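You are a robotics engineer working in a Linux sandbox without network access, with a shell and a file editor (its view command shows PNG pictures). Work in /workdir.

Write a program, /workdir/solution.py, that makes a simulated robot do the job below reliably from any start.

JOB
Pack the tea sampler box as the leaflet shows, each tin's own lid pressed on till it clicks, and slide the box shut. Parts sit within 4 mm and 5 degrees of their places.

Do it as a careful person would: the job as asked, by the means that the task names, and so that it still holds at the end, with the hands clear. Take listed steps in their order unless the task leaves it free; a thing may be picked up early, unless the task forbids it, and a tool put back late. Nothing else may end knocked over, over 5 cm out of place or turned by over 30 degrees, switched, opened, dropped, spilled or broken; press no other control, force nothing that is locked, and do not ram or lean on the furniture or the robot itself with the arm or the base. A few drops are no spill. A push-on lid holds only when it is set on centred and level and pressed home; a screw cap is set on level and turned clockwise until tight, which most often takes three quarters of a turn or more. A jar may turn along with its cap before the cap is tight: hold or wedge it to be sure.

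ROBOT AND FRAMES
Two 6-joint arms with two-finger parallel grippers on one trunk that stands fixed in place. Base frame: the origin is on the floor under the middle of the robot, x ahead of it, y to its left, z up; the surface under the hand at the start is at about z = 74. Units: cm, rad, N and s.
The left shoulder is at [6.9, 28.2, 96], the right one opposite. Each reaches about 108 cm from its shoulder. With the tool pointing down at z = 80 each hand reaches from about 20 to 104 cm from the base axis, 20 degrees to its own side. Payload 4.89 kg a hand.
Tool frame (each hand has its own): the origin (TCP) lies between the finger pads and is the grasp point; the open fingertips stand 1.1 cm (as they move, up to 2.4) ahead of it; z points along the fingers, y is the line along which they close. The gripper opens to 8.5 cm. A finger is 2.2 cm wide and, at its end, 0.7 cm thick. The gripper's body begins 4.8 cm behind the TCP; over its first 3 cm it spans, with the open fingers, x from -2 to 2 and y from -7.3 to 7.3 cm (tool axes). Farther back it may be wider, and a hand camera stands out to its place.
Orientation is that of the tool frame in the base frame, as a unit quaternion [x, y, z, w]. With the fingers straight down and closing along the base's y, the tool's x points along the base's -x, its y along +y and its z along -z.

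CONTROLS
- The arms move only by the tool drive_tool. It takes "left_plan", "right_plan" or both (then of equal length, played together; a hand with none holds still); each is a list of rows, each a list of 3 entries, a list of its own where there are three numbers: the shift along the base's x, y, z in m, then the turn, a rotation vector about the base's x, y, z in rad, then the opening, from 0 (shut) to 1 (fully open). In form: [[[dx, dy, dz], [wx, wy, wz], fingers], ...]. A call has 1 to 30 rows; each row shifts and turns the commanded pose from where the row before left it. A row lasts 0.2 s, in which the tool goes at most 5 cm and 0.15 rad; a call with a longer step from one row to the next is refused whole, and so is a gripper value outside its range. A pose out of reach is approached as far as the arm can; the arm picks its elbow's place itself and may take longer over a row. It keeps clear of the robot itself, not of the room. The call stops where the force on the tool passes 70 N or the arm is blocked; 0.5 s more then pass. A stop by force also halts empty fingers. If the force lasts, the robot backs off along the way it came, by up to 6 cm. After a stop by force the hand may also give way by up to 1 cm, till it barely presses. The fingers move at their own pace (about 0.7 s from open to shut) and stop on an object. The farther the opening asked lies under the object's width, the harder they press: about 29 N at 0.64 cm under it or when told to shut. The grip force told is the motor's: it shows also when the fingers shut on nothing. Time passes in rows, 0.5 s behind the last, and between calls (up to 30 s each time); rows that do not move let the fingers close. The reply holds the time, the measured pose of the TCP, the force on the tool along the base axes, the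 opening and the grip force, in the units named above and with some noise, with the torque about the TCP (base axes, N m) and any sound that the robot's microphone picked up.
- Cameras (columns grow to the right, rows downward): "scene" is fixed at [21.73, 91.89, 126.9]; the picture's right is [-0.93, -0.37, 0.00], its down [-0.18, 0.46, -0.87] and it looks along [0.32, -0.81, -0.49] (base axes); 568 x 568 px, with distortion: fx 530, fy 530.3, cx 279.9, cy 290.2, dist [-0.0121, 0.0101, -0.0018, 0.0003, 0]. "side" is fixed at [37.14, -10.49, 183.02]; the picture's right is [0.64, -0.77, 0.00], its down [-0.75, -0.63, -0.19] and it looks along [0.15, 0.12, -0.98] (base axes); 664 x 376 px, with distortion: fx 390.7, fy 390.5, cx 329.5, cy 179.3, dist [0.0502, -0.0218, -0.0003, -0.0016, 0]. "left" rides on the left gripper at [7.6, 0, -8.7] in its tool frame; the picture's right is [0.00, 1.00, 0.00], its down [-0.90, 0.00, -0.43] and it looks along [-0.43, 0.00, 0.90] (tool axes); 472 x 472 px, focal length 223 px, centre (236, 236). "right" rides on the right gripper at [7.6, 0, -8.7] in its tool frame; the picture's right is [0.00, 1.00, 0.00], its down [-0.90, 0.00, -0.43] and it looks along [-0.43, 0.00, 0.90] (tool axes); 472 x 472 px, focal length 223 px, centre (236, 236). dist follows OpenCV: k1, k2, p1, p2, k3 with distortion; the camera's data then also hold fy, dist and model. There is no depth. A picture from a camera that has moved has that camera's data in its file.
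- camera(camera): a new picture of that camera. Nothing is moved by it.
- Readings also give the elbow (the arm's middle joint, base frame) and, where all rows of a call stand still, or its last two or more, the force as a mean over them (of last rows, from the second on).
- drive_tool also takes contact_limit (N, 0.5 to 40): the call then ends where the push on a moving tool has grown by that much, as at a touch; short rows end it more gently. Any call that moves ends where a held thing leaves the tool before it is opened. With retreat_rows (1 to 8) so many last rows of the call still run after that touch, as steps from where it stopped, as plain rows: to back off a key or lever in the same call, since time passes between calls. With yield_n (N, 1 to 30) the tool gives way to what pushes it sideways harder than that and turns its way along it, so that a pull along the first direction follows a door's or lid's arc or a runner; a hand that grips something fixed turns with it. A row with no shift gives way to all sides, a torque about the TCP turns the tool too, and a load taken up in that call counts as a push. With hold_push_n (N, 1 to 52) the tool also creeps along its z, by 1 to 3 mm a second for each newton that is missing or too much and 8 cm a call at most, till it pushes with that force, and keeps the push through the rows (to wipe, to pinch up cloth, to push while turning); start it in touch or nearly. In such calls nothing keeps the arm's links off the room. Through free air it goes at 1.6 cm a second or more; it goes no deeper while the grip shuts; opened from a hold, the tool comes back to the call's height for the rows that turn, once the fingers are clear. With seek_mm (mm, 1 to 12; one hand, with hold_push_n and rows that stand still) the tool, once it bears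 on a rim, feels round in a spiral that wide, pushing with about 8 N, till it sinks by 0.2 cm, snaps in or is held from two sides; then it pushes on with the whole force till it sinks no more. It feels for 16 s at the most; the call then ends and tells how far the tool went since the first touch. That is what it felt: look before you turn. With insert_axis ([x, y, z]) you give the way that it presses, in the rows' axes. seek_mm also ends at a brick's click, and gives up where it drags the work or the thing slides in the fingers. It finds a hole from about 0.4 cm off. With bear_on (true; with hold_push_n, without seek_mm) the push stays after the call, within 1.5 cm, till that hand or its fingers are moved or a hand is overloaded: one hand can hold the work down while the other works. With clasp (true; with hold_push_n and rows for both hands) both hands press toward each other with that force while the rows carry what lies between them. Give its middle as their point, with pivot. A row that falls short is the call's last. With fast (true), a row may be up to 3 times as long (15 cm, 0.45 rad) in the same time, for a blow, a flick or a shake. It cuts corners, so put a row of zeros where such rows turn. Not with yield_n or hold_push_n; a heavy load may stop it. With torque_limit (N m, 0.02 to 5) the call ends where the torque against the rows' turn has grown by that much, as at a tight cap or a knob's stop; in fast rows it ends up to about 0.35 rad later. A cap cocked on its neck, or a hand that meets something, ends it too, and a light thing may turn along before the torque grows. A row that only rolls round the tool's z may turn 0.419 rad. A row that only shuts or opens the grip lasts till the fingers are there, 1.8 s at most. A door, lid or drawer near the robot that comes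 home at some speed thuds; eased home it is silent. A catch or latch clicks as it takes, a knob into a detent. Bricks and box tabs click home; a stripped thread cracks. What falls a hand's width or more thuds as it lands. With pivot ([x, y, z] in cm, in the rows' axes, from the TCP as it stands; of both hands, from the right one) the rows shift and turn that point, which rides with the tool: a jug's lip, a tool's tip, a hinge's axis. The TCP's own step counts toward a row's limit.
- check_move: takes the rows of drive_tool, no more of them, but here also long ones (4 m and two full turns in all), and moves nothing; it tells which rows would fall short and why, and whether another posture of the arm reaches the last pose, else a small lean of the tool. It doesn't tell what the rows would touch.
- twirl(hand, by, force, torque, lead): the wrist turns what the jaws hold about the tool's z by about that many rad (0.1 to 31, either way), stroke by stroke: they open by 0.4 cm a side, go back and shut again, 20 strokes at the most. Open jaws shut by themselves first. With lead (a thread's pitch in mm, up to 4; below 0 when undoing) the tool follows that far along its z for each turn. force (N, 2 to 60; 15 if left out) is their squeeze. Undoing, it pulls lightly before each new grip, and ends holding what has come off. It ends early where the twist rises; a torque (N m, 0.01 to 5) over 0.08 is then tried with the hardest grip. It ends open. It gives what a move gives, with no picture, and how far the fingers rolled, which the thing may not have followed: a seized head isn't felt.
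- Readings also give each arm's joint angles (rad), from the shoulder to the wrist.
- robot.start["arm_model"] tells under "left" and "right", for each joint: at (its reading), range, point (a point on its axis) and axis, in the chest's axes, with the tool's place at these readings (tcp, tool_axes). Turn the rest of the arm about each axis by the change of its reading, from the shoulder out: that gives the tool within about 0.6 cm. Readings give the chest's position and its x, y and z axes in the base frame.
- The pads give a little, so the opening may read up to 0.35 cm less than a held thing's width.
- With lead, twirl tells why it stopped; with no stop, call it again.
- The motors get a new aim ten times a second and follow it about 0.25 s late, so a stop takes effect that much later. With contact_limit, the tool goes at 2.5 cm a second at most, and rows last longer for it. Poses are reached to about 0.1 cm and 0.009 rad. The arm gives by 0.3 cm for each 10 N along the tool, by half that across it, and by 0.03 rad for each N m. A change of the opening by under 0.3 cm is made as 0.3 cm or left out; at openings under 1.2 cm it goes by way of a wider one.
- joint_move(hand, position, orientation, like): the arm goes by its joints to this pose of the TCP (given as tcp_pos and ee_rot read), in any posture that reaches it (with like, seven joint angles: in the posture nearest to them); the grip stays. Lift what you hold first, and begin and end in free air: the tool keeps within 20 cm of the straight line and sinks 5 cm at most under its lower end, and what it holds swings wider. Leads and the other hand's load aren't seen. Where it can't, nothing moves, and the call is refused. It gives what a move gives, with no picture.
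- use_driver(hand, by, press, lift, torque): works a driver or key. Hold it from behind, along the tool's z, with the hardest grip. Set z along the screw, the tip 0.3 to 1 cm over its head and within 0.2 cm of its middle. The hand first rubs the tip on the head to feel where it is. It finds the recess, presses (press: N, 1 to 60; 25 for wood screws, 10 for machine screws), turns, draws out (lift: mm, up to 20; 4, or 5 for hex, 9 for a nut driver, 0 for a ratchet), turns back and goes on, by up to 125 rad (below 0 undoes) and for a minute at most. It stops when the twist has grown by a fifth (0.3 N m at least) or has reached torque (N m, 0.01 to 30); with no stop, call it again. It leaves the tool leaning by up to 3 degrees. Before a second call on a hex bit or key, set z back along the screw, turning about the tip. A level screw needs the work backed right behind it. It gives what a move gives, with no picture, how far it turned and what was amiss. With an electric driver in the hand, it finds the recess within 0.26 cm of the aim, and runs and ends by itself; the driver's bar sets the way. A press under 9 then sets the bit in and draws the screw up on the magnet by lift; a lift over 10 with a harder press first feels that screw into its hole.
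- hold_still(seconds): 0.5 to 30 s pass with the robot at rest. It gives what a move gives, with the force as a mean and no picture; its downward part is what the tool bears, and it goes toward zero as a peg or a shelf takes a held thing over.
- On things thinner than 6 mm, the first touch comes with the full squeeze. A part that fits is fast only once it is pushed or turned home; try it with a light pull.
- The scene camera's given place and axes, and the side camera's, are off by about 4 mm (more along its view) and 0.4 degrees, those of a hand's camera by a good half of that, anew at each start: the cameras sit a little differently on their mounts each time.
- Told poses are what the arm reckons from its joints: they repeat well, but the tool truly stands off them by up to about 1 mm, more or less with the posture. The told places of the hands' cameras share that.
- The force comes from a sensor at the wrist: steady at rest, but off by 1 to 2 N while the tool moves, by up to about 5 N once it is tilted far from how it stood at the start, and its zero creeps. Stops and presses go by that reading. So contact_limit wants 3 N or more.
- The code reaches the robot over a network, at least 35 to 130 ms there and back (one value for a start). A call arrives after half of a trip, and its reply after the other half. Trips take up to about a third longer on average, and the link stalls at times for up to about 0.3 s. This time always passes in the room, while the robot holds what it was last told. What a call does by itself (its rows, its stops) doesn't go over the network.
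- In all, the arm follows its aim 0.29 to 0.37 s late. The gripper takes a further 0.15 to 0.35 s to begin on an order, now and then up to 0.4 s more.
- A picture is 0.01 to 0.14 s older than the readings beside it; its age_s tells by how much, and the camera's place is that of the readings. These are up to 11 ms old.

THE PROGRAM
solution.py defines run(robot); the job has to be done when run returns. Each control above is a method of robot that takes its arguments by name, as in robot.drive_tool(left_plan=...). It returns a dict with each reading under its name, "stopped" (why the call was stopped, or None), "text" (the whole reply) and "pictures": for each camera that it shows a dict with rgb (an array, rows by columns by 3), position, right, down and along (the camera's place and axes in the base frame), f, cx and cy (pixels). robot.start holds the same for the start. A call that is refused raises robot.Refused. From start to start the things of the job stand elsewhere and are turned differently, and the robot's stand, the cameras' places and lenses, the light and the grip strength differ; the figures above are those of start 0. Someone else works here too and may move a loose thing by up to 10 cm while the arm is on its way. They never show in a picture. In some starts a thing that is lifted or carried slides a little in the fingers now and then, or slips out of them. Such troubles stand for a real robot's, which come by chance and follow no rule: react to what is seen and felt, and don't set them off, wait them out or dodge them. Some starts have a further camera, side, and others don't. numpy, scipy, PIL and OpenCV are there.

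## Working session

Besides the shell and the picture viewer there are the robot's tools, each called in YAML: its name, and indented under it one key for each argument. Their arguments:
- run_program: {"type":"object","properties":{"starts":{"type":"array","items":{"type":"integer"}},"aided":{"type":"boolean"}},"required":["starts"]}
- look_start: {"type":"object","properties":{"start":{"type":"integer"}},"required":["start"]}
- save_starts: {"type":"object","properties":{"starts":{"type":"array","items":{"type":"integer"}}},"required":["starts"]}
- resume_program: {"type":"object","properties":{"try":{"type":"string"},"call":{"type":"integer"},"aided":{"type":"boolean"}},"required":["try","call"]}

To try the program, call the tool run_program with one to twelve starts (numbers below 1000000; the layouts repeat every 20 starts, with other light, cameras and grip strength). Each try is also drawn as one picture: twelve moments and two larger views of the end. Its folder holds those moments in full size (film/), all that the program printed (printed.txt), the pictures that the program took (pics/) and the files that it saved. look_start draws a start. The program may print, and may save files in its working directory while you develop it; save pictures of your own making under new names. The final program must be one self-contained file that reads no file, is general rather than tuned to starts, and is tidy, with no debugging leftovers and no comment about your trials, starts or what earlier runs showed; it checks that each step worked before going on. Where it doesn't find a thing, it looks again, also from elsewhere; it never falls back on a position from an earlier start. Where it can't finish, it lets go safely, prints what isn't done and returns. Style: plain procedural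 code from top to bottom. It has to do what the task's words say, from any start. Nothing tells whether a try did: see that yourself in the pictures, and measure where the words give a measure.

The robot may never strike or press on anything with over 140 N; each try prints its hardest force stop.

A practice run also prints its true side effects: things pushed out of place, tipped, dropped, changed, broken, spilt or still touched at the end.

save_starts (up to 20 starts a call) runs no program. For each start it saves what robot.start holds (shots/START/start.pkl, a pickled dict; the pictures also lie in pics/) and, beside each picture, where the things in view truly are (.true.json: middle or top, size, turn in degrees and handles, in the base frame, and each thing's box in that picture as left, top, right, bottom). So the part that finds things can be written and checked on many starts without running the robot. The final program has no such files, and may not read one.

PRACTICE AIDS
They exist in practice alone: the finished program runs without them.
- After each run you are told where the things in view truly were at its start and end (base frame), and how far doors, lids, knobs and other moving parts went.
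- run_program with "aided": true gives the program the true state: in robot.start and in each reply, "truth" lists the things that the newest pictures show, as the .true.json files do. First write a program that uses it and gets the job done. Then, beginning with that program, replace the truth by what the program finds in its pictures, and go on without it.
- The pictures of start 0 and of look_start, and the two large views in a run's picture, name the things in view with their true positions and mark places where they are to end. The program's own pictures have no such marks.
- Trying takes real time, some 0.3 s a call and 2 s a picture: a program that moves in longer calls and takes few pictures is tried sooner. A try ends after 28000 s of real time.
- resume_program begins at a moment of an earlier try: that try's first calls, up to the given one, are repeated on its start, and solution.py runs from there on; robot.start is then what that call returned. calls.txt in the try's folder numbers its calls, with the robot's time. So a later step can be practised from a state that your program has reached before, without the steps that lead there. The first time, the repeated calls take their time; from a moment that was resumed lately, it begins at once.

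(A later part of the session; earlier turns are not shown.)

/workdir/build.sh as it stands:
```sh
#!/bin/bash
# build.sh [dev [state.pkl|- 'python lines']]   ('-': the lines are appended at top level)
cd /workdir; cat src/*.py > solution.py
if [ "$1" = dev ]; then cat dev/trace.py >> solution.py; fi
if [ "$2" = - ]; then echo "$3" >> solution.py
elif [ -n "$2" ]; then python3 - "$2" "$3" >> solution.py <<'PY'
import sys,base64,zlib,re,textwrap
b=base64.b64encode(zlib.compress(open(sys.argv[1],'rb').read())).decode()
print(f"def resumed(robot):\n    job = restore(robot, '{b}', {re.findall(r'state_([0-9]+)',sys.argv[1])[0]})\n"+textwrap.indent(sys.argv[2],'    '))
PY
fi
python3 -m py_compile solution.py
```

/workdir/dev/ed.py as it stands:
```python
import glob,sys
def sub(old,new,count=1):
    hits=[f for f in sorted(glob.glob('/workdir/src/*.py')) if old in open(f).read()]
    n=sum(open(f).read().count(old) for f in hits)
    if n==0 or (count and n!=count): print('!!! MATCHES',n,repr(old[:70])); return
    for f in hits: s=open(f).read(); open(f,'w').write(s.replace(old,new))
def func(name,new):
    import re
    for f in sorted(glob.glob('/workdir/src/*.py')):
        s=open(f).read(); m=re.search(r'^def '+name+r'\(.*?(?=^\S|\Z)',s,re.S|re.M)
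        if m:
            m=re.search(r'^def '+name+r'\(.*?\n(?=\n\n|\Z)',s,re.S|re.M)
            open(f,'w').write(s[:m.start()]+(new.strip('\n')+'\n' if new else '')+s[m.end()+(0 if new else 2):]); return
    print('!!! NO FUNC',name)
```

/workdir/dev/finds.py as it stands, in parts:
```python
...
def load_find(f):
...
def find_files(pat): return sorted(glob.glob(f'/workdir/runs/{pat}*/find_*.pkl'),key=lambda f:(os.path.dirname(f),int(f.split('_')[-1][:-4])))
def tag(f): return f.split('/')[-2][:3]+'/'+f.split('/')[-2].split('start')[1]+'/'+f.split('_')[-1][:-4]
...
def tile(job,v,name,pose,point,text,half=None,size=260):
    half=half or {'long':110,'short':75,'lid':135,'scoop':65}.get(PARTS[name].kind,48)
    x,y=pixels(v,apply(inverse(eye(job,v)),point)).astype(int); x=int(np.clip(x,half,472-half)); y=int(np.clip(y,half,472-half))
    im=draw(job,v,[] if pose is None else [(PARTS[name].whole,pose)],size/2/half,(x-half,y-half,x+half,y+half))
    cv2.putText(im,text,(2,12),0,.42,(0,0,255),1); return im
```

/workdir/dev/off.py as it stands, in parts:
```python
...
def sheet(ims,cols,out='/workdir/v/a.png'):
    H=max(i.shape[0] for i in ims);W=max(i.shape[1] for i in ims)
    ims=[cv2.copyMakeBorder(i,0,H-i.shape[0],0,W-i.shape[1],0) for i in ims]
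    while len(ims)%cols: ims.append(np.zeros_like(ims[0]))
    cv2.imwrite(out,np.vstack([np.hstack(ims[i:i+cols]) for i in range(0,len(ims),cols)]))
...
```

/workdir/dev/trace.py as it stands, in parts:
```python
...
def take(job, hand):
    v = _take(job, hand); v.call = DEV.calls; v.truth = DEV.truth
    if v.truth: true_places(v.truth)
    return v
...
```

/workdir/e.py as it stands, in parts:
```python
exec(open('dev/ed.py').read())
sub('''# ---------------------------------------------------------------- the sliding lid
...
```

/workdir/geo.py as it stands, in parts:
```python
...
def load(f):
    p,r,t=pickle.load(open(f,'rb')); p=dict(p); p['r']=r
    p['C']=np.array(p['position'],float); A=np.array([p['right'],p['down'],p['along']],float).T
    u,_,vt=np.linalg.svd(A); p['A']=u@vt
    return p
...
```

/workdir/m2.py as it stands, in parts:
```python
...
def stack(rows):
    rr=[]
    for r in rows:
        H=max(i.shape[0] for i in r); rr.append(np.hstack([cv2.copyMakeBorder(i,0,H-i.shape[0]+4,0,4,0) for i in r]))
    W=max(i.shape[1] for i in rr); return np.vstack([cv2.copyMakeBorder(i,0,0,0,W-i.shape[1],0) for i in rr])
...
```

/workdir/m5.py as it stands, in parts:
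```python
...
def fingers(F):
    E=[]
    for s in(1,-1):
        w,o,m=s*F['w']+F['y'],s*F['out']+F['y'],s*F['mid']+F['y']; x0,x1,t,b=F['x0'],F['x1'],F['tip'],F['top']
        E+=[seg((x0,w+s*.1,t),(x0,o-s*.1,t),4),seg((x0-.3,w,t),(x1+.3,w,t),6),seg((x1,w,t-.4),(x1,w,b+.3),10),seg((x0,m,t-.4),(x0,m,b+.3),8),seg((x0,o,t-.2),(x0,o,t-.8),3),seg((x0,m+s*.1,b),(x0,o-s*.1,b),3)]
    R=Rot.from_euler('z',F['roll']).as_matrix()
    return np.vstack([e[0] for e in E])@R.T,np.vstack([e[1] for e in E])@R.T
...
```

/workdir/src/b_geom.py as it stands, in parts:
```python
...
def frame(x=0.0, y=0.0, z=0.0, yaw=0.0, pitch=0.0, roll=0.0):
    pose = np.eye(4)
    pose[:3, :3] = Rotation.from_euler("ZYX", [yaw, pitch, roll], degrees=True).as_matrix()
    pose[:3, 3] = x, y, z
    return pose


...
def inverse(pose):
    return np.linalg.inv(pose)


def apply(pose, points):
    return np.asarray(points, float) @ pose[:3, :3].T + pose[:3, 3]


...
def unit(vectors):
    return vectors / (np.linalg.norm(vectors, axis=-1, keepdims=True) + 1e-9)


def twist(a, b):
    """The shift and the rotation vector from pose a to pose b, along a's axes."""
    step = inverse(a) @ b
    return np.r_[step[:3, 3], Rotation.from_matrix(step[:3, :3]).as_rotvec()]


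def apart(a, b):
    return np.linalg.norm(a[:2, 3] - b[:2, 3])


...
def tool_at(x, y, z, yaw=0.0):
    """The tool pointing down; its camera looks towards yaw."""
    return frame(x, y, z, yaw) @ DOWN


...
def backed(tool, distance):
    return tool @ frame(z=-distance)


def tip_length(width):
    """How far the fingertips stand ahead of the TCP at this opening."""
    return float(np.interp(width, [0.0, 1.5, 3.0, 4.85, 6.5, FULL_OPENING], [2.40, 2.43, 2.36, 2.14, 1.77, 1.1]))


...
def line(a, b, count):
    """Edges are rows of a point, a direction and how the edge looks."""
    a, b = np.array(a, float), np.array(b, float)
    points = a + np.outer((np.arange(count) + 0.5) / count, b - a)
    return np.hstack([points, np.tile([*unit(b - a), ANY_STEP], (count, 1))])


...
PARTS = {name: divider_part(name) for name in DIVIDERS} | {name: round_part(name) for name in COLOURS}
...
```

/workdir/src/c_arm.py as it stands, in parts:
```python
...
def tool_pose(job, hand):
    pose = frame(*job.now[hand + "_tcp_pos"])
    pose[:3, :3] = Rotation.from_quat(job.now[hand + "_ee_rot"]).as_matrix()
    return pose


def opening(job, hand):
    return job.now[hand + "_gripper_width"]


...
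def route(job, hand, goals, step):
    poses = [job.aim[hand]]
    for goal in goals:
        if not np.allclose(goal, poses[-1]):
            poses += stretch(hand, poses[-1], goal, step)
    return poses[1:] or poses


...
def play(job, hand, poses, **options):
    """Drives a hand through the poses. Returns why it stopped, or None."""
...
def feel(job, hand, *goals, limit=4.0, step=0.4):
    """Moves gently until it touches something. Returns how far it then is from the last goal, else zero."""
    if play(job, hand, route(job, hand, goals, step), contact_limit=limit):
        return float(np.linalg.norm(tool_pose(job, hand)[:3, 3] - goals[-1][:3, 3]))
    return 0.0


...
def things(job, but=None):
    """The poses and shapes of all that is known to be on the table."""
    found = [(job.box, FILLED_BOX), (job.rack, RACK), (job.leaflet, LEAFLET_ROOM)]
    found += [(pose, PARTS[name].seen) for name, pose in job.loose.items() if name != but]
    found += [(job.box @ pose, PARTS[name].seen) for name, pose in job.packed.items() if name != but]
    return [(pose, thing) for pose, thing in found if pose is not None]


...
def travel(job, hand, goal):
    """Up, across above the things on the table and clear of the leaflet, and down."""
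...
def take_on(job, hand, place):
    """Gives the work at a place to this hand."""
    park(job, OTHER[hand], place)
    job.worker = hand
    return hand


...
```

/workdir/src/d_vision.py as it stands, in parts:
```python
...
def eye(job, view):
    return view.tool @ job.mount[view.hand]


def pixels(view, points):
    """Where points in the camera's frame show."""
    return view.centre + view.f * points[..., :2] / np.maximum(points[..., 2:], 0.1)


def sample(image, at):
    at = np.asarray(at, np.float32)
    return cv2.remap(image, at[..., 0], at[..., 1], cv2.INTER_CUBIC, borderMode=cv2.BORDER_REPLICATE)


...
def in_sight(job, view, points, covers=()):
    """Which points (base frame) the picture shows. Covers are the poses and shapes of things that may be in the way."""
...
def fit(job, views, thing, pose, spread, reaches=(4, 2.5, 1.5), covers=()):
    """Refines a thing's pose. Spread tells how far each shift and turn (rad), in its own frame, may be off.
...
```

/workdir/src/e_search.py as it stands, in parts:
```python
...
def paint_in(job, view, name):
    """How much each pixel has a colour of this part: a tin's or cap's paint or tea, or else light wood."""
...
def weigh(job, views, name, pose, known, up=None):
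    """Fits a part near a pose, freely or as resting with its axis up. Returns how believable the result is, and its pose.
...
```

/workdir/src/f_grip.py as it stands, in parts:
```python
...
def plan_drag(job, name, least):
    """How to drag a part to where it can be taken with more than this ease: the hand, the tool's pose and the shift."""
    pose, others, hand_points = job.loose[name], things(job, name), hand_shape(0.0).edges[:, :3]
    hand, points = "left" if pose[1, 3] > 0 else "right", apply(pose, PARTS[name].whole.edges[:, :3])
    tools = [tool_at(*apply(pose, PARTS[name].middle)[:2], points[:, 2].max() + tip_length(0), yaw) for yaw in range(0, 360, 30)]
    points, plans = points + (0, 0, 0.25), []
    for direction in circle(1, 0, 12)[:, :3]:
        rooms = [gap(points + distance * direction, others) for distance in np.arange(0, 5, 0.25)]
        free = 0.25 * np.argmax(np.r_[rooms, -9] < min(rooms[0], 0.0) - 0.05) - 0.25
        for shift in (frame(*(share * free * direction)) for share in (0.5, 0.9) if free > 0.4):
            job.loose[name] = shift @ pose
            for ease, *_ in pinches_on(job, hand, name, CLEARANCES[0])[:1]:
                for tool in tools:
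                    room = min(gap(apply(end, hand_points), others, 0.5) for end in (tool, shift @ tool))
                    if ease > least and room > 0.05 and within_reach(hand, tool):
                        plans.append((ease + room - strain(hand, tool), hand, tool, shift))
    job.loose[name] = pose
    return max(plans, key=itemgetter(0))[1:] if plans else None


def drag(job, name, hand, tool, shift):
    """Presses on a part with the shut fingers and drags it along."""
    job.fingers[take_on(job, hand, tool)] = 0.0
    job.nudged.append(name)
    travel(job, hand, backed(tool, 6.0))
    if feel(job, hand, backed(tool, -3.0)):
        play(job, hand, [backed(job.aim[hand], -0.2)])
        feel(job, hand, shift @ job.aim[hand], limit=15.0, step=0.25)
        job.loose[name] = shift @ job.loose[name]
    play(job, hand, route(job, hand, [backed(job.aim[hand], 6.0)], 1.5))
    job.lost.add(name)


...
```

View /workdir/v/a.png

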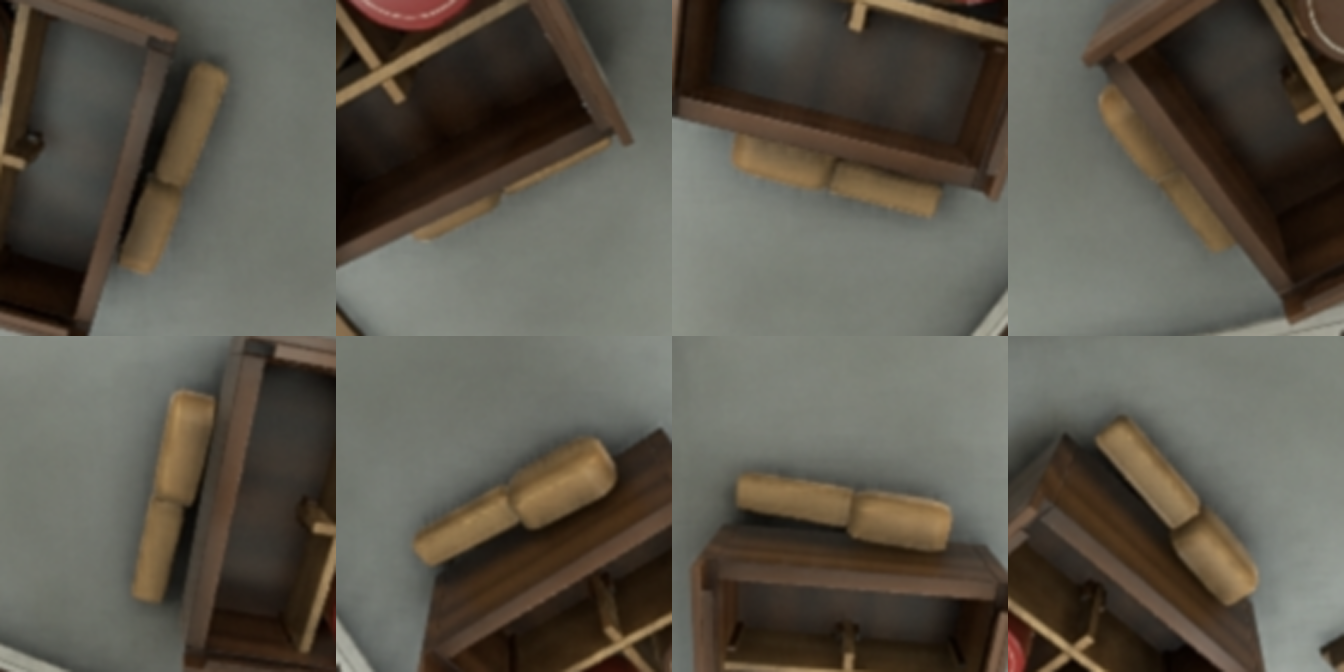

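```bash
cd /workdir && ls runs/054_start201/state_[45]*; cat > /tmp/e1.txt <<'E'
name="scoop"; h="right"
def rep(t): print(t, "tip", apply(inverse(job.box)@tool_pose(job,h),(0,0,tip_length(opening(job,h)))), "w",opening(job,h), "F", job.box[:3,:3].T@np.array(job.now[h+"_ft_force"]), str(job.now["stopped"])[:20])
def at(u,v,z,w=0,yaw=-90): return job.box@tool_at(u,v,z+tip_length(w),yaw)
def tru():
    v=take(job,h); b=next(t for t in v.truth if t["name"]=="sampler box"); print("TRUE",[(apply(inverse(frame(*b["centre"][:2],74,b["yaw"])),t["centre"]),t["tilt"],t["yaw"]) for t in v.truth if t["name"]=="caddy scoop"])
take_on(job,h,job.box); job.fingers[h]=0.0
travel(job,h,at(13.2,-1.8,7,0,0)); tru()
feel(job,h,at(13.2,-1.8,1,0,0)); rep("touch")
play(job,h,[backed(job.aim[h],-0.2)]); rep("pressed")
for i in range(5):
    play(job,h,[frame(*job.box[:3,0]*0.25)@job.aim[h],frame(*job.box[:3,0]*0.5)@job.aim[h]]); rep("drag")
play(job,h,route(job,h,[backed(job.aim[h],6)],1.5)); tru()
E
./build.sh dev runs/054_start201/state_498.pkl "$(cat /tmp/e1.txt)"
```

```text
runs/054_start201/state_415.pkl
runs/054_start201/state_443.pkl
runs/054_start201/state_490.pkl
runs/054_start201/state_498.pkl
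runs/054_start201/state_52.pkl
runs/054_start201/state_581.pkl
```

resume_program:
  try: "054_start201"
  call: 498
  aided: true

```text
start 201: the program ran to its end; ended at 817 s after 11 calls; force stops 0; side effects: none; picture: runs/055_start201/film.png
truly, at the start (base frame, cm): sampler box middle [73.3, -10.3, 77.1], turned -14.0 degrees; long divider middle [66.0, -30.6, 76.4], turned -75.0 degrees; short divider middle [54.4, -33.6, 76.4], turned -75.0 degrees; short divider middle [58.3, -32.6, 76.4], turned -75.0 degrees; short divider middle [62.1, -31.5, 76.4], turned -75.0 degrees; rooibos tin middle [78.6, 4.5, 75.9], turned -28.0 degrees; mint tin middle [71.1, 37.4, 75.9], turned 148.0 degrees; hibiscus tin middle [68.6, 5.1, 75.9], turned 153.0 degrees; blue pea tin middle [93.9, 21.8, 75.9], turned 131.0 degrees; fennel tin middle [61.7, 26.0, 75.9], turned -144.0 degrees; cacao tin middle [83.5, 16.7, 75.9], turned -36.0 degrees; caddy scoop middle [81.0, -29.1, 74.9], turned -94.0 degrees; sliding lid middle [50.3, -8.0, 74.9], turned -85.0 degrees; rooibos lid middle [49.9, 24.6, 74.6], turned 159.0 degrees; mint lid middle [75.9, 23.3, 74.6], turned -90.0 degrees; hibiscus lid middle [46.1, 15.1, 74.6], turned -159.0 degrees
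truly, at the end (base frame, cm): sampler box middle [73.2, -10.1, 77.1], turned -73.0 degrees; long divider middle [72.7, -8.5, 76.4], turned -73.0 degrees; short divider middle [75.1, -16.2, 76.4], turned 17.0 degrees; short divider middle [73.3, -10.6, 76.4], turned 17.0 degrees; short divider middle [71.6, -5.1, 76.4], turned 17.0 degrees; rooibos tin middle [73.5, -1.5, 76.5], turned -147.0 degrees; mint tin middle [75.2, -7.0, 76.5], turned -10.0 degrees; hibiscus tin middle [77.1, -12.4, 76.5], turned 80.0 degrees; blue pea tin middle [68.0, -3.1, 76.5], turned -33.0 degrees; fennel tin middle [69.8, -8.6, 76.5], turned -127.0 degrees; cacao tin middle [71.5, -14.3, 76.5], turned -18.0 degrees; caddy scoop middle [78.5, -24.8, 75.2], turned 14.0 degrees; sliding lid middle [50.3, -8.0, 74.9], turned -85.0 degrees; rooibos lid middle [73.5, -1.5, 78.2], turned -142.0 degrees; mint lid middle [75.2, -7.0, 78.2], turned -74.0 degrees; hibiscus lid middle [77.1, -12.4, 78.2], turned -141.0 degrees
TRUE [(array([13.2 ,  0.77,  1.2 ]), 90, 14.0)]
touch tip [13.22 -1.88  2.72] w 0.0 F [ 0.39 -0.75  0.1 ] stopped in row 13 (r
pressed tip [13.22 -1.89  2.72] w 0.0 F [ 0.06 -1.49  3.8 ] None
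drag tip [13.66 -1.83  2.72] w 0.0 F [-1.63  0.82  3.7 ] None
drag tip [14.1  -1.89  2.72] w 0.0 F [-2.25  0.18  4.4 ] None
drag tip [14.65 -1.86  2.71] w 0.0 F [-1.4   0.23  3.5 ] None
drag tip [15.17 -1.92  2.73] w 0.0 F [-2.41  0.33  4.5 ] None
drag tip [15.66 -1.9   2.73] w 0.0 F [-1.91 -1.08  4.4 ] None
TRUE [(array([15.61,  0.77,  1.2 ]), 90, 14.0)]
calls 509 clock 817.4
off:
```

```bash
cd /workdir && cat > /tmp/t.py <<'E'
exec(open('/workdir/dev/finds.py').read())
from multiprocessing import Pool
fs=[f for f in find_files('0') if True]
def info(f):
    try: st,views,name,place=pickle.load(open(f,'rb'))
    except Exception as e: return None
    if name!='scoop': return None
    job,views,name,place,t=load_find(f)
    return f,t
with Pool(8) as p: R=[r for r in p.map(info,fs) if r]
for f,t in R:
    if t and ('054_' not in f or '548' in f) and ('043_start53' not in f or '592' in f): print(tag(f),t['centre'],t['yaw'],t['tilt'],t.get('foot_top_z'))
E
python3 /tmp/t.py; nproc
```

```text
014/42/722 [57.4, -21.1, 74.9] 108.0 178 [73.8, 76.0]
014/45/722 [79.7, -22.3, 74.9] 23.0 0 [74.0, 75.8]
019/51/558 [44.0, 9.1, 74.9] 137.0 0 [74.0, 75.8]
024/66/491 [76.9, -4.3, 75.8] 6.0 90 [74.0, 77.7]
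024/66/518 [76.9, -4.3, 75.8] 6.0 90 [74.0, 77.7]
024/66/575 [76.7, -3.5, 75.8] 7.0 90 [74.0, 77.7]
024/66/600 [76.7, -3.5, 75.8] 7.0 90 [74.0, 77.7]
024/66/625 [76.7, -3.5, 75.8] 7.0 90 [74.0, 77.7]
024/66/652 [76.7, -3.5, 75.8] 7.0 90 [74.0, 77.7]
024/66/677 [76.7, -3.5, 75.8] 7.0 90 [74.0, 77.7]
024/66/704 [76.7, -3.5, 75.8] 7.0 90 [74.0, 77.7]
024/66/729 [76.7, -3.5, 75.8] 7.0 90 [74.0, 77.7]
024/66/754 [76.7, -3.5, 75.8] 7.0 90 [74.0, 77.7]
024/66/781 [76.7, -3.5, 75.8] 7.0 90 [74.0, 77.7]
024/66/808 [76.7, -3.5, 75.8] 7.0 90 [74.0, 77.7]
024/66/835 [76.7, -3.5, 75.8] 7.0 90 [74.0, 77.7]
024/66/860 [76.7, -3.5, 75.8] 7.0 90 [74.0, 77.7]
024/66/885 [76.7, -3.5, 75.8] 7.0 90 [74.0, 77.7]
024/66/910 [76.7, -3.5, 75.8] 7.0 90 [74.0, 77.7]
024/66/935 [76.7, -3.5, 75.8] 7.0 90 [74.0, 77.7]
024/66/960 [76.7, -3.5, 75.8] 7.0 90 [74.0, 77.7]
024/66/987 [76.7, -3.5, 75.8] 7.0 90 [74.0, 77.7]
024/66/1014 [76.7, -3.5, 75.8] 7.0 90 [74.0, 77.7]
024/66/1039 [76.7, -3.5, 75.8] 7.0 90 [74.0, 77.7]
024/66/1092 [76.7, -3.5, 75.8] 7.0 90 [74.0, 77.7]
024/66/1119 [76.7, -3.5, 75.8] 7.0 90 [74.0, 77.7]
024/66/1144 [76.7, -3.5, 75.8] 7.0 90 [74.0, 77.7]
024/66/1169 [76.7, -3.5, 75.8] 7.0 90 [74.0, 77.7]
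024/66/1196 [76.7, -3.5, 75.8] 7.0 90 [74.0, 77.7]
024/66/1221 [76.7, -3.5, 75.8] 7.0 90 [74.0, 77.7]
024/66/1246 [76.7, -3.5, 75.8] 7.0 90 [74.0, 77.7]
024/66/1273 [76.7, -3.5, 75.8] 7.0 90 [74.0, 77.7]
024/66/1298 [76.7, -3.5, 75.8] 7.0 90 [74.0, 77.7]
024/66/1323 [76.7, -3.5, 75.8] 7.0 90 [74.0, 77.7]
024/66/1350 [76.7, -3.5, 75.8] 7.0 90 [74.0, 77.7]
024/66/1375 [76.7, -3.5, 75.8] 7.0 90 [74.0, 77.7]
043/53/592 [69.8, -3.7, 75.5] -91.0 0 [74.6, 76.4]
043/56/792 [60.7, -11.3, 77.4] -154.0 41 [73.8, 81.1]
043/58/558 [70.7, -0.9, 74.9] 64.0 0 [74.0, 75.8]
043/59/549 [69.3, -13.2, 74.9] -84.0 0 [74.0, 75.8]
043/59/606 [69.3, -17.4, 74.9] -84.0 0 [74.0, 75.8]
053/53/592 [69.8, -3.7, 75.5] -91.0 0 [74.6, 76.4]
054/201/548 [77.8, -22.5, 75.2] 14.0 90 [73.4, 77.1]
2
```

```bash
cd /workdir && cat > /tmp/t.py <<'E'
exec(open('/workdir/dev/finds.py').read())
for f in ['runs/054_start201/find_548.pkl','runs/054_start201/find_573.pkl']:
    job,views,name,place,t=load_find(f); part=PARTS[name]
    known=[(pose, thing) for pose, thing in things(job, name) if apart(pose, place) < 36]
    for v in views: v.paint=paint_in(job,v,name)
    best=None
    for yaw,roll in product((14,194),(90,-90)):
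        pose=frame(*t['centre'],yaw,-6.6)@frame(roll=roll)@frame(*-part.middle)
        s,p=weigh(job,views,name,pose,known); print(yaw,roll,round(s,2),twist(pose,p), fit(job,views,part.whole,pose,[.001]*6,(3,2,1.5),known)[1])
        if yaw==194 and roll==-90: best=pose
    if '548' in f:
        ims=[]
        for v in views:
            im=tile(job,v,name,best,np.array(t['centre']),'',70,330); ims.append(im)
        sheet(ims,4)
E
python3 /tmp/t.py
```

```text
14 90 0.05 [-0.183 -0.333 -0.023 -0.02   0.021 -0.104] 0.45368171021377673
14 -90 0.09 [-0.207  0.318 -0.079  0.031  0.015  0.1  ] 0.3850415512465374
194 90 0.27 [0.024 0.555 0.017 0.126 0.013 0.021] 0.29295774647887324
194 -90 0.17 [ 0.073 -0.024 -0.106  0.02  -0.023  0.047] 0.41843971631205673
14 90 0.03 [-0.127 -0.478 -0.04   0.005  0.009 -0.033] 0.4563953488372093
14 -90 0.03 [-0.121  0.457 -0.118  0.004  0.007  0.076] 0.38943894389438943
194 90 0.29 [0.056 0.582 0.037 0.138 0.017 0.009] 0.38
194 -90 0.19 [-0.022  0.09  -0.105 -0.089 -0.006  0.015] 0.3868194842406877
```

View /workdir/v/a.png

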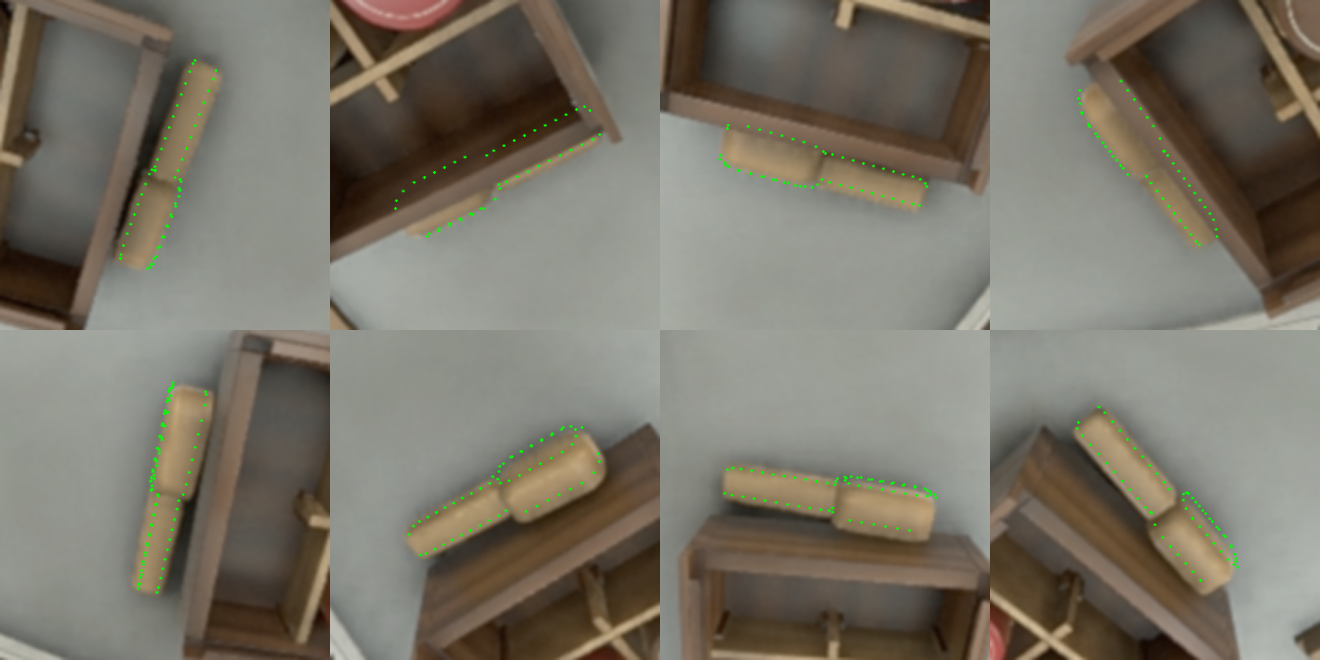

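```bash
cd /workdir && cat > /tmp/t.py <<'E'
exec(open('/workdir/dev/finds.py').read())
ims=[]
for f,ks in [('runs/054_start201/find_548.pkl',(0,5,6,7)),('runs/014_start42/find_722.pkl',(1,3,5,7)),('runs/019_start51/find_558.pkl',(1,3,5,7))]:
    job,views,name,place,t=load_find(f)
    for k in ks:
        v=views[min(k,len(views)-1)]
        x,y=pixels(v,apply(inverse(eye(job,v)),np.array(t['centre']))).astype(int); h=56
        im=np.pad(v.rgb,((99,99),(99,99),(0,0)))[y+99-h:y+99+h,x+99-h:x+99+h,::-1]
        im=np.clip((im-np.percentile(im,3))*255/(np.percentile(im,99.8)-np.percentile(im,3)),0,255).astype(np.uint8)
        ims.append(cv2.resize(im,None,fx=3,fy=3,interpolation=cv2.INTER_CUBIC))
sheet(ims,4)
E
python3 /tmp/t.py
```

```text
(no output)
```

View /workdir/v/a.png

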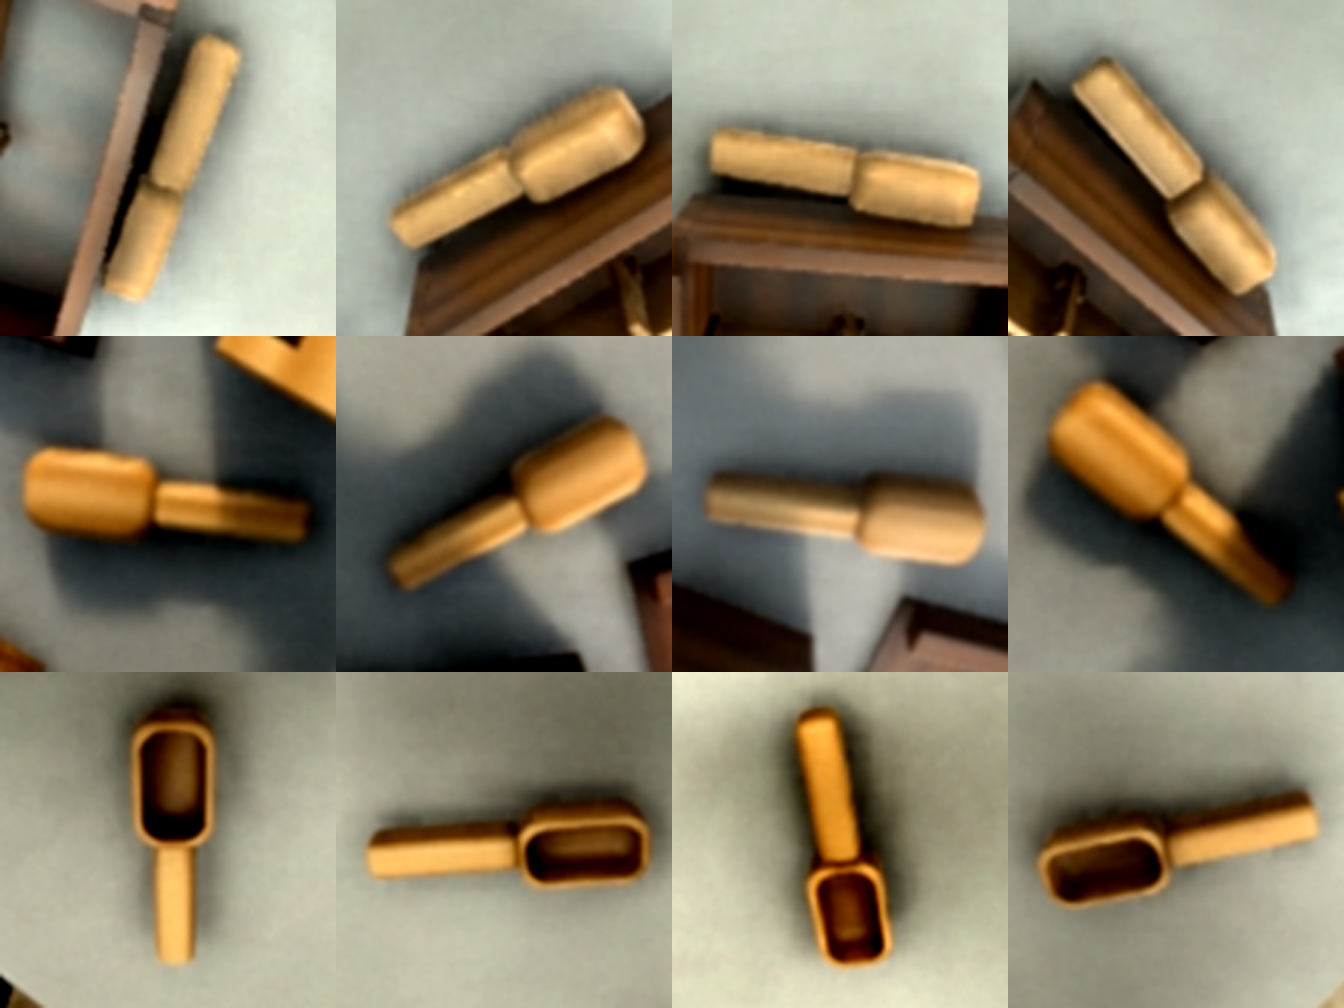

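```bash
cd /workdir && python3 - <<'E'
exec(open('dev/ed.py').read())
sub('''    tools = [tool_at(*apply(pose, PARTS[name].middle)[:2], points[:, 2].max() + tip_length(0), yaw) for yaw in range(0, 360, 30)]
''','''    top = points[points[:, 2] > points[:, 2].max() - 0.5].mean(0)
    tools = [tool_at(*top[:2], points[:, 2].max() + tip_length(0), yaw) for yaw in range(0, 360, 30)]
''')
sub("play(job, hand, [backed(job.aim[hand], -0.2)])","play(job, hand, [backed(job.aim[hand], -0.3)])")
E
./build.sh dev runs/054_start201/state_498.pkl 'DEV.most=DEV.calls+400; job.lost.add("scoop"); pack(job,"scoop"); print("\n".join(l[:150] for l in DEV.log if "refind" not in l and "survey" not in l and "TRUE long" not in l))'
```

```text
(no output)
```

resume_program:
  try: "054_start201"
  call: 498
  aided: true

```text
start 201: the program ran to its end; ended at 1473 s after 400 calls; force stops 0; side effects: none; picture: runs/056_start201/film.png
truly, at the start (base frame, cm): sampler box middle [73.3, -10.3, 77.1], turned -14.0 degrees; long divider middle [66.0, -30.6, 76.4], turned -75.0 degrees; short divider middle [54.4, -33.6, 76.4], turned -75.0 degrees; short divider middle [58.3, -32.6, 76.4], turned -75.0 degrees; short divider middle [62.1, -31.5, 76.4], turned -75.0 degrees; rooibos tin middle [78.6, 4.5, 75.9], turned -28.0 degrees; mint tin middle [71.1, 37.4, 75.9], turned 148.0 degrees; hibiscus tin middle [68.6, 5.1, 75.9], turned 153.0 degrees; blue pea tin middle [93.9, 21.8, 75.9], turned 131.0 degrees; fennel tin middle [61.7, 26.0, 75.9], turned -144.0 degrees; cacao tin middle [83.5, 16.7, 75.9], turned -36.0 degrees; caddy scoop middle [81.0, -29.1, 74.9], turned -94.0 degrees; sliding lid middle [50.3, -8.0, 74.9], turned -85.0 degrees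; rooibos lid middle [49.9, 24.6, 74.6], turned 159.0 degrees; mint lid middle [75.9, 23.3, 74.6], turned -90.0 degrees; hibiscus lid middle [46.1, 15.1, 74.6], turned -159.0 degrees
truly, at the end (base frame, cm): sampler box middle [73.2, -10.1, 77.1], turned -73.0 degrees; long divider middle [72.7, -8.5, 76.4], turned -73.0 degrees; short divider middle [75.1, -16.2, 76.4], turned 17.0 degrees; short divider middle [73.3, -10.6, 76.4], turned 17.0 degrees; short divider middle [71.6, -5.1, 76.4], turned 17.0 degrees; rooibos tin middle [73.5, -1.5, 76.5], turned -147.0 degrees; mint tin middle [75.2, -7.0, 76.5], turned -10.0 degrees; hibiscus tin middle [77.1, -12.4, 76.5], turned 80.0 degrees; caddy scoop middle [77.9, -22.5, 75.2], turned 14.0 degrees; sliding lid middle [50.3, -8.0, 74.9], turned -85.0 degrees; rooibos lid middle [73.5, -1.5, 78.2], turned -142.0 degrees; mint lid middle [75.2, -7.0, 78.2], turned -74.0 degrees; hibiscus lid middle [77.1, -12.4, 78.2], turned -141.0 degrees; blue pea lid middle [68.0, -3.1, 78.2], turned -159.0 degrees; fennel lid middle [69.8, -8.6, 78.2], turned 44.0 degrees; cacao lid middle [71.5, -14.3, 78.2], turned -137.0 degrees
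Trying again: the fingers cannot get at the scoop.
Trying again: the fingers missed the scoop.
^^^^^
KeyboardInterrupt: too many calls

calls 899 clock 1472.6
off:
```

```bash
cd /workdir && cut -c1-170 runs/056_start201/log.txt | grep -v "refind_box\|survey\|  box \[\|TRUE long" | head -50
```

```text
#498 t=802 pack ['scoop']
#498 t=802 relocate ['scoop']
  #505 TRUE fennel lid (-0.03 0.09 z4.2 t0)
  #508 TRUE cacao lid (0.12 0.05 z4.2 t0)
  #515 TRUE blue pea tin (-0.01 -0.03 z2.5 t0)
  #548 found 11s 0.30 base[ 77.65 -22.47  75.29] box[13.17  0.66  1.17] tilt 173 yaw -168
  #573 found 11s 0.32 base[ 77.8  -22.44  75.91] box[13.18  0.8   1.78] tilt 93 yaw -166
  drag 3s None
  #573 TROUBLE in fetch: the fingers cannot get at the scoop
#573 t=908 relocate ['scoop']
  #623 found 11s 0.28 base[ 77.68 -22.45  75.34] box[13.17  0.68  1.22] tilt 170 yaw -169
  #650 found 12s 0.28 base[ 77.74 -22.34  75.79] box[13.06  0.78  1.66] tilt 81 yaw -167
  #675 found 12s 0.27 base[ 77.76 -22.43  75.8 ] box[13.15  0.79  1.68] tilt 87 yaw -166
  drag 1s right at box[13.19  0.05  4.5 ] by box[1.26 4.08 0.  ]
  #677 r lim 4.0 box[13.12 -0.03  5.02] F[ 0.7  0.1 -0.5] w0.0 row 17 (right hand): TOUCH 
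  #679 r lim 15.0 box[14.45  4.05  4.78] F[-0.1  0.1 -1. ] w0.0  
#680 t=1106 relocate ['scoop']
  #730 found 12s 0.31 base[ 77.89 -22.48  75.7 ] box[13.25  0.87  1.58] tilt 96 yaw -165
  #757 found 12s 0.30 base[ 77.96 -22.56  75.95] box[13.34  0.92  1.83] tilt 97 yaw -166
  #784 found 12s 0.35 base[ 77.82 -22.49  75.43] box[13.22  0.81  1.31] tilt 172 yaw -167
  drag 2s right at box[13.04 -1.65  4.77] by box[ 4.08 -1.26  0.  ]
  #786 r lim 4.0 box[12.9  -1.73  7.54] F[ 1.4 -0.4  0.7] w0.0 row 10 (right hand): TOUCH 
  #788 r lim 15.0 box[17.03 -2.92  7.25] F[ 0.5 -0.2  0. ] w0.0  
#789 t=1293 relocate ['scoop']
  #839 found 12s 0.26 base[ 77.82 -22.43  75.95] box[13.19  0.82  1.82] tilt 84 yaw -167
  #866 found 12s 0.30 base[ 77.87 -22.5   75.67] box[13.25  0.87  1.55] tilt 91 yaw -167
  #891 found 11s 0.29 base[ 77.78 -22.46  75.03] box[13.19  0.79  0.91] tilt 180 yaw -168
  drag 3s None
  pinches 5 0s best 0.62 w1.2
#891 t=1442 fetch_askew ['scoop']
  check right_plan every row is in reach
  check left_plan every row is in reach
  handover 6s ease 0.62 w1.2 pinch at [-2.27  1.52  0.85] z [-0.09 -1.   -0.  ] meet [54.08 15.36 84.1 ]
  #896 r lim 6.0 box[13.41  3.41  7.58] F[0.4 0.  1.8] w2.21 row 9 (right hand): TOUCH 
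  #897 TROUBLE in fetch_askew: the fingers missed the scoop
#897 t=1469 relocate ['scoop']
```

```bash
cd /workdir && cat > /tmp/t.py <<'E'
exec(open('/workdir/dev/finds.py').read())
sets=[('runs/054_start201/find_548.pkl',lambda t:frame(*t['centre'],194,-6.6)@frame(roll=-90),(0,0,255)),
('runs/054_start201/find_573.pkl',lambda t:frame(*t['centre'],194,-6.6)@frame(roll=-90),(0,0,255)),
('runs/014_start42/find_722.pkl',None,(0,160,0)),('runs/019_start51/find_558.pkl',None,(255,0,0)),('runs/043_start58/find_558.pkl',None,(255,0,0)),('runs/043_start59/find_549.pkl',None,(255,0,0))]
S=130; im=[np.full((560,560,3),255,np.uint8) for _ in range(2)]
for I in im:
    for k in np.arange(-2,2.1,.5):
        cv2.line(I,(int(280+k*S),0),(int(280+k*S),560),(225,225,225)); cv2.line(I,(0,int(280+k*S)),(560,int(280+k*S)),(225,225,225))
for f,fn,col in sets:
    job,views,name,place,t=load_find(f); part=PARTS[name]
    known=[(pose, thing) for pose, thing in things(job, name) if apart(pose, place) < 36]
    for v in views: v.paint=paint_in(job,v,name)
    if fn: P=fn(t)
    else:
        c=[frame(*t['centre'],t['yaw']+y,p)@frame(roll=180*(t['tilt']>90)) for y in (90,-90) for p in ((-2.4,) if t['tilt']>90 else (0,))]
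        P=max(c,key=lambda P:weigh(job,views,name,P@frame(z=-.9),known)[0]); print(f,twist(P,weigh(job,views,name,P@frame(z=-.9),known)[1]@frame(z=.9)))
    for v in views:
        E=apply(inverse(P),eye(job,v)[:3,3]); d=unit(E[1:]); 
        for j,xs in enumerate((np.linspace(-3.8,-1.5,12),np.linspace(1.8,3.3,12))):
            for s in (1,-1):
                n=s*np.array([-d[1],d[0]]); ts=np.arange(0.2,2.2,.02)
                pts=np.stack(np.broadcast_arrays(xs[:,None],ts[None]*n[0],ts[None]*n[1]),-1); W=apply(P,pts.reshape(-1,3))
                if not in_sight(job,v,W,known).all(): continue
                at=pixels(v,apply(inverse(eye(job,v)),W)).reshape(len(xs),-1,2); c=sample(v.rgb,at).mean(0)/job.grey[v.hand]
                q=c[:,0]-c[:,2]; k=np.flatnonzero(q>0.25*q.max())[-1]
                g=-np.gradient(q); lo=max(0,k-12); k=lo+g[lo:k+3].argmax(); p=ts[k]*n; w=unit(E[1:]-p)
                a,b=[(int(280+S*x[0]),int(280-S*x[1])) for x in (p+3*w,p-3*w)]
                cv2.line(im[j],a,b,col,1,cv2.LINE_AA)
sheet(im,2)
E
python3 /tmp/t.py
```

```text
runs/014_start42/find_722.pkl [ 0.1    0.148 -0.1    0.03  -0.025  0.004]
runs/019_start51/find_558.pkl [-0.063 -0.085 -0.007 -0.014 -0.021  0.006]
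runs/043_start58/find_558.pkl [ 0.039  0.021  0.003 -0.013 -0.009 -0.008]
runs/043_start59/find_549.pkl [-0.072  0.161 -0.058 -0.007 -0.013 -0.01 ]
```

View /workdir/v/a.png

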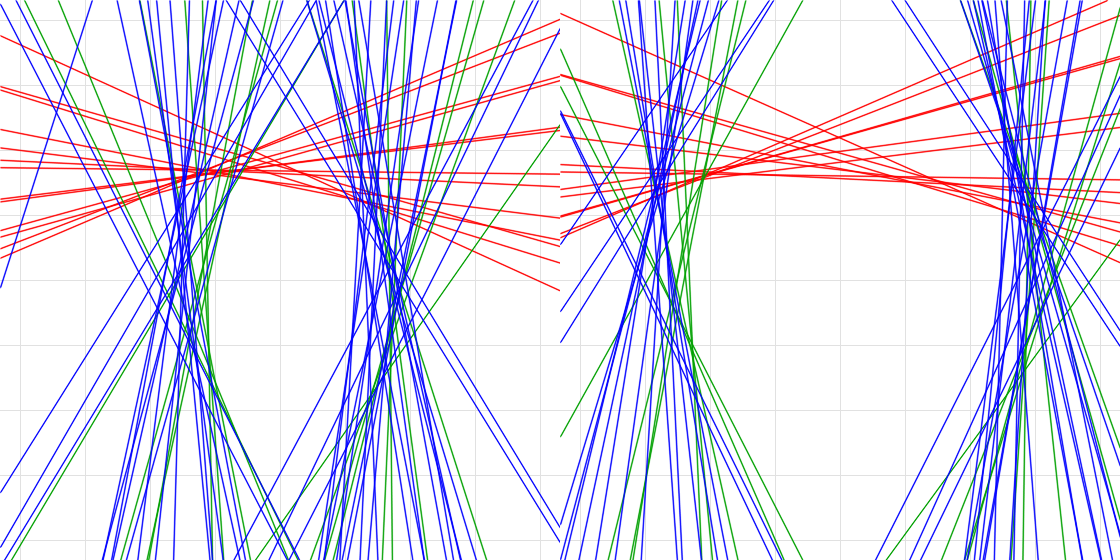

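```bash
cd /workdir && python3 - <<'E'
s=open('/tmp/t.py').read()
s=s.replace("frame(roll=-90)","frame(roll=90)")
s=s.replace("""; print(f,twist(P,weigh(job,views,name,P@frame(z=-.9),known)[1]@frame(z=.9)))""","""; d=twist(P,weigh(job,views,name,P@frame(z=-.9),known)[1]@frame(z=.9)); P=P@frame(d[0],d[1],0,np.degrees(d[5]))""")
s=s.replace("cv2.line(im[j],a,b,col,1,cv2.LINE_AA)","cv2.line(im[j],a,b,col,1,cv2.LINE_AA); m=np.array([-w[1],w[0]]); m*=np.sign(m@p); H.append((j,np.degrees(np.arctan2(m[1],abs(m[0]))),m@p,col))")
s=s.replace("S=130;","H=[];S=130;")
s+="""
for j in (0,1):
    a=np.array([h[1:3] for h in H if h[0]==j]); print('handle bowl'.split()[j],[(b,round(float(np.median(a[np.abs(a[:,0]-b)<6,1])),2),int((np.abs(a[:,0]-b)<6).sum())) for b in range(-90,91,10) if (np.abs(a[:,0]-b)<6).any()])
"""
open('/tmp/t.py','w').write(s)
E
python3 /tmp/t.py
```

```text
handle [(-90, 0.83, 2), (-80, 0.88, 7), (-70, 0.9, 7), (-60, 0.82, 1), (-40, 0.96, 1), (-30, 0.88, 7), (-20, 0.85, 6), (-10, 0.72, 16), (0, 0.7, 11), (10, 0.76, 20), (20, 0.78, 7), (30, 0.84, 7)]
bowl [(-90, 0.79, 2), (-80, 0.94, 7), (-70, 1.06, 7), (-40, 1.42, 1), (-30, 1.38, 6), (-20, 1.38, 7), (-10, 1.32, 12), (0, 1.32, 12), (10, 1.47, 18), (20, 1.5, 9), (30, 1.59, 6), (40, 1.93, 1)]
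```

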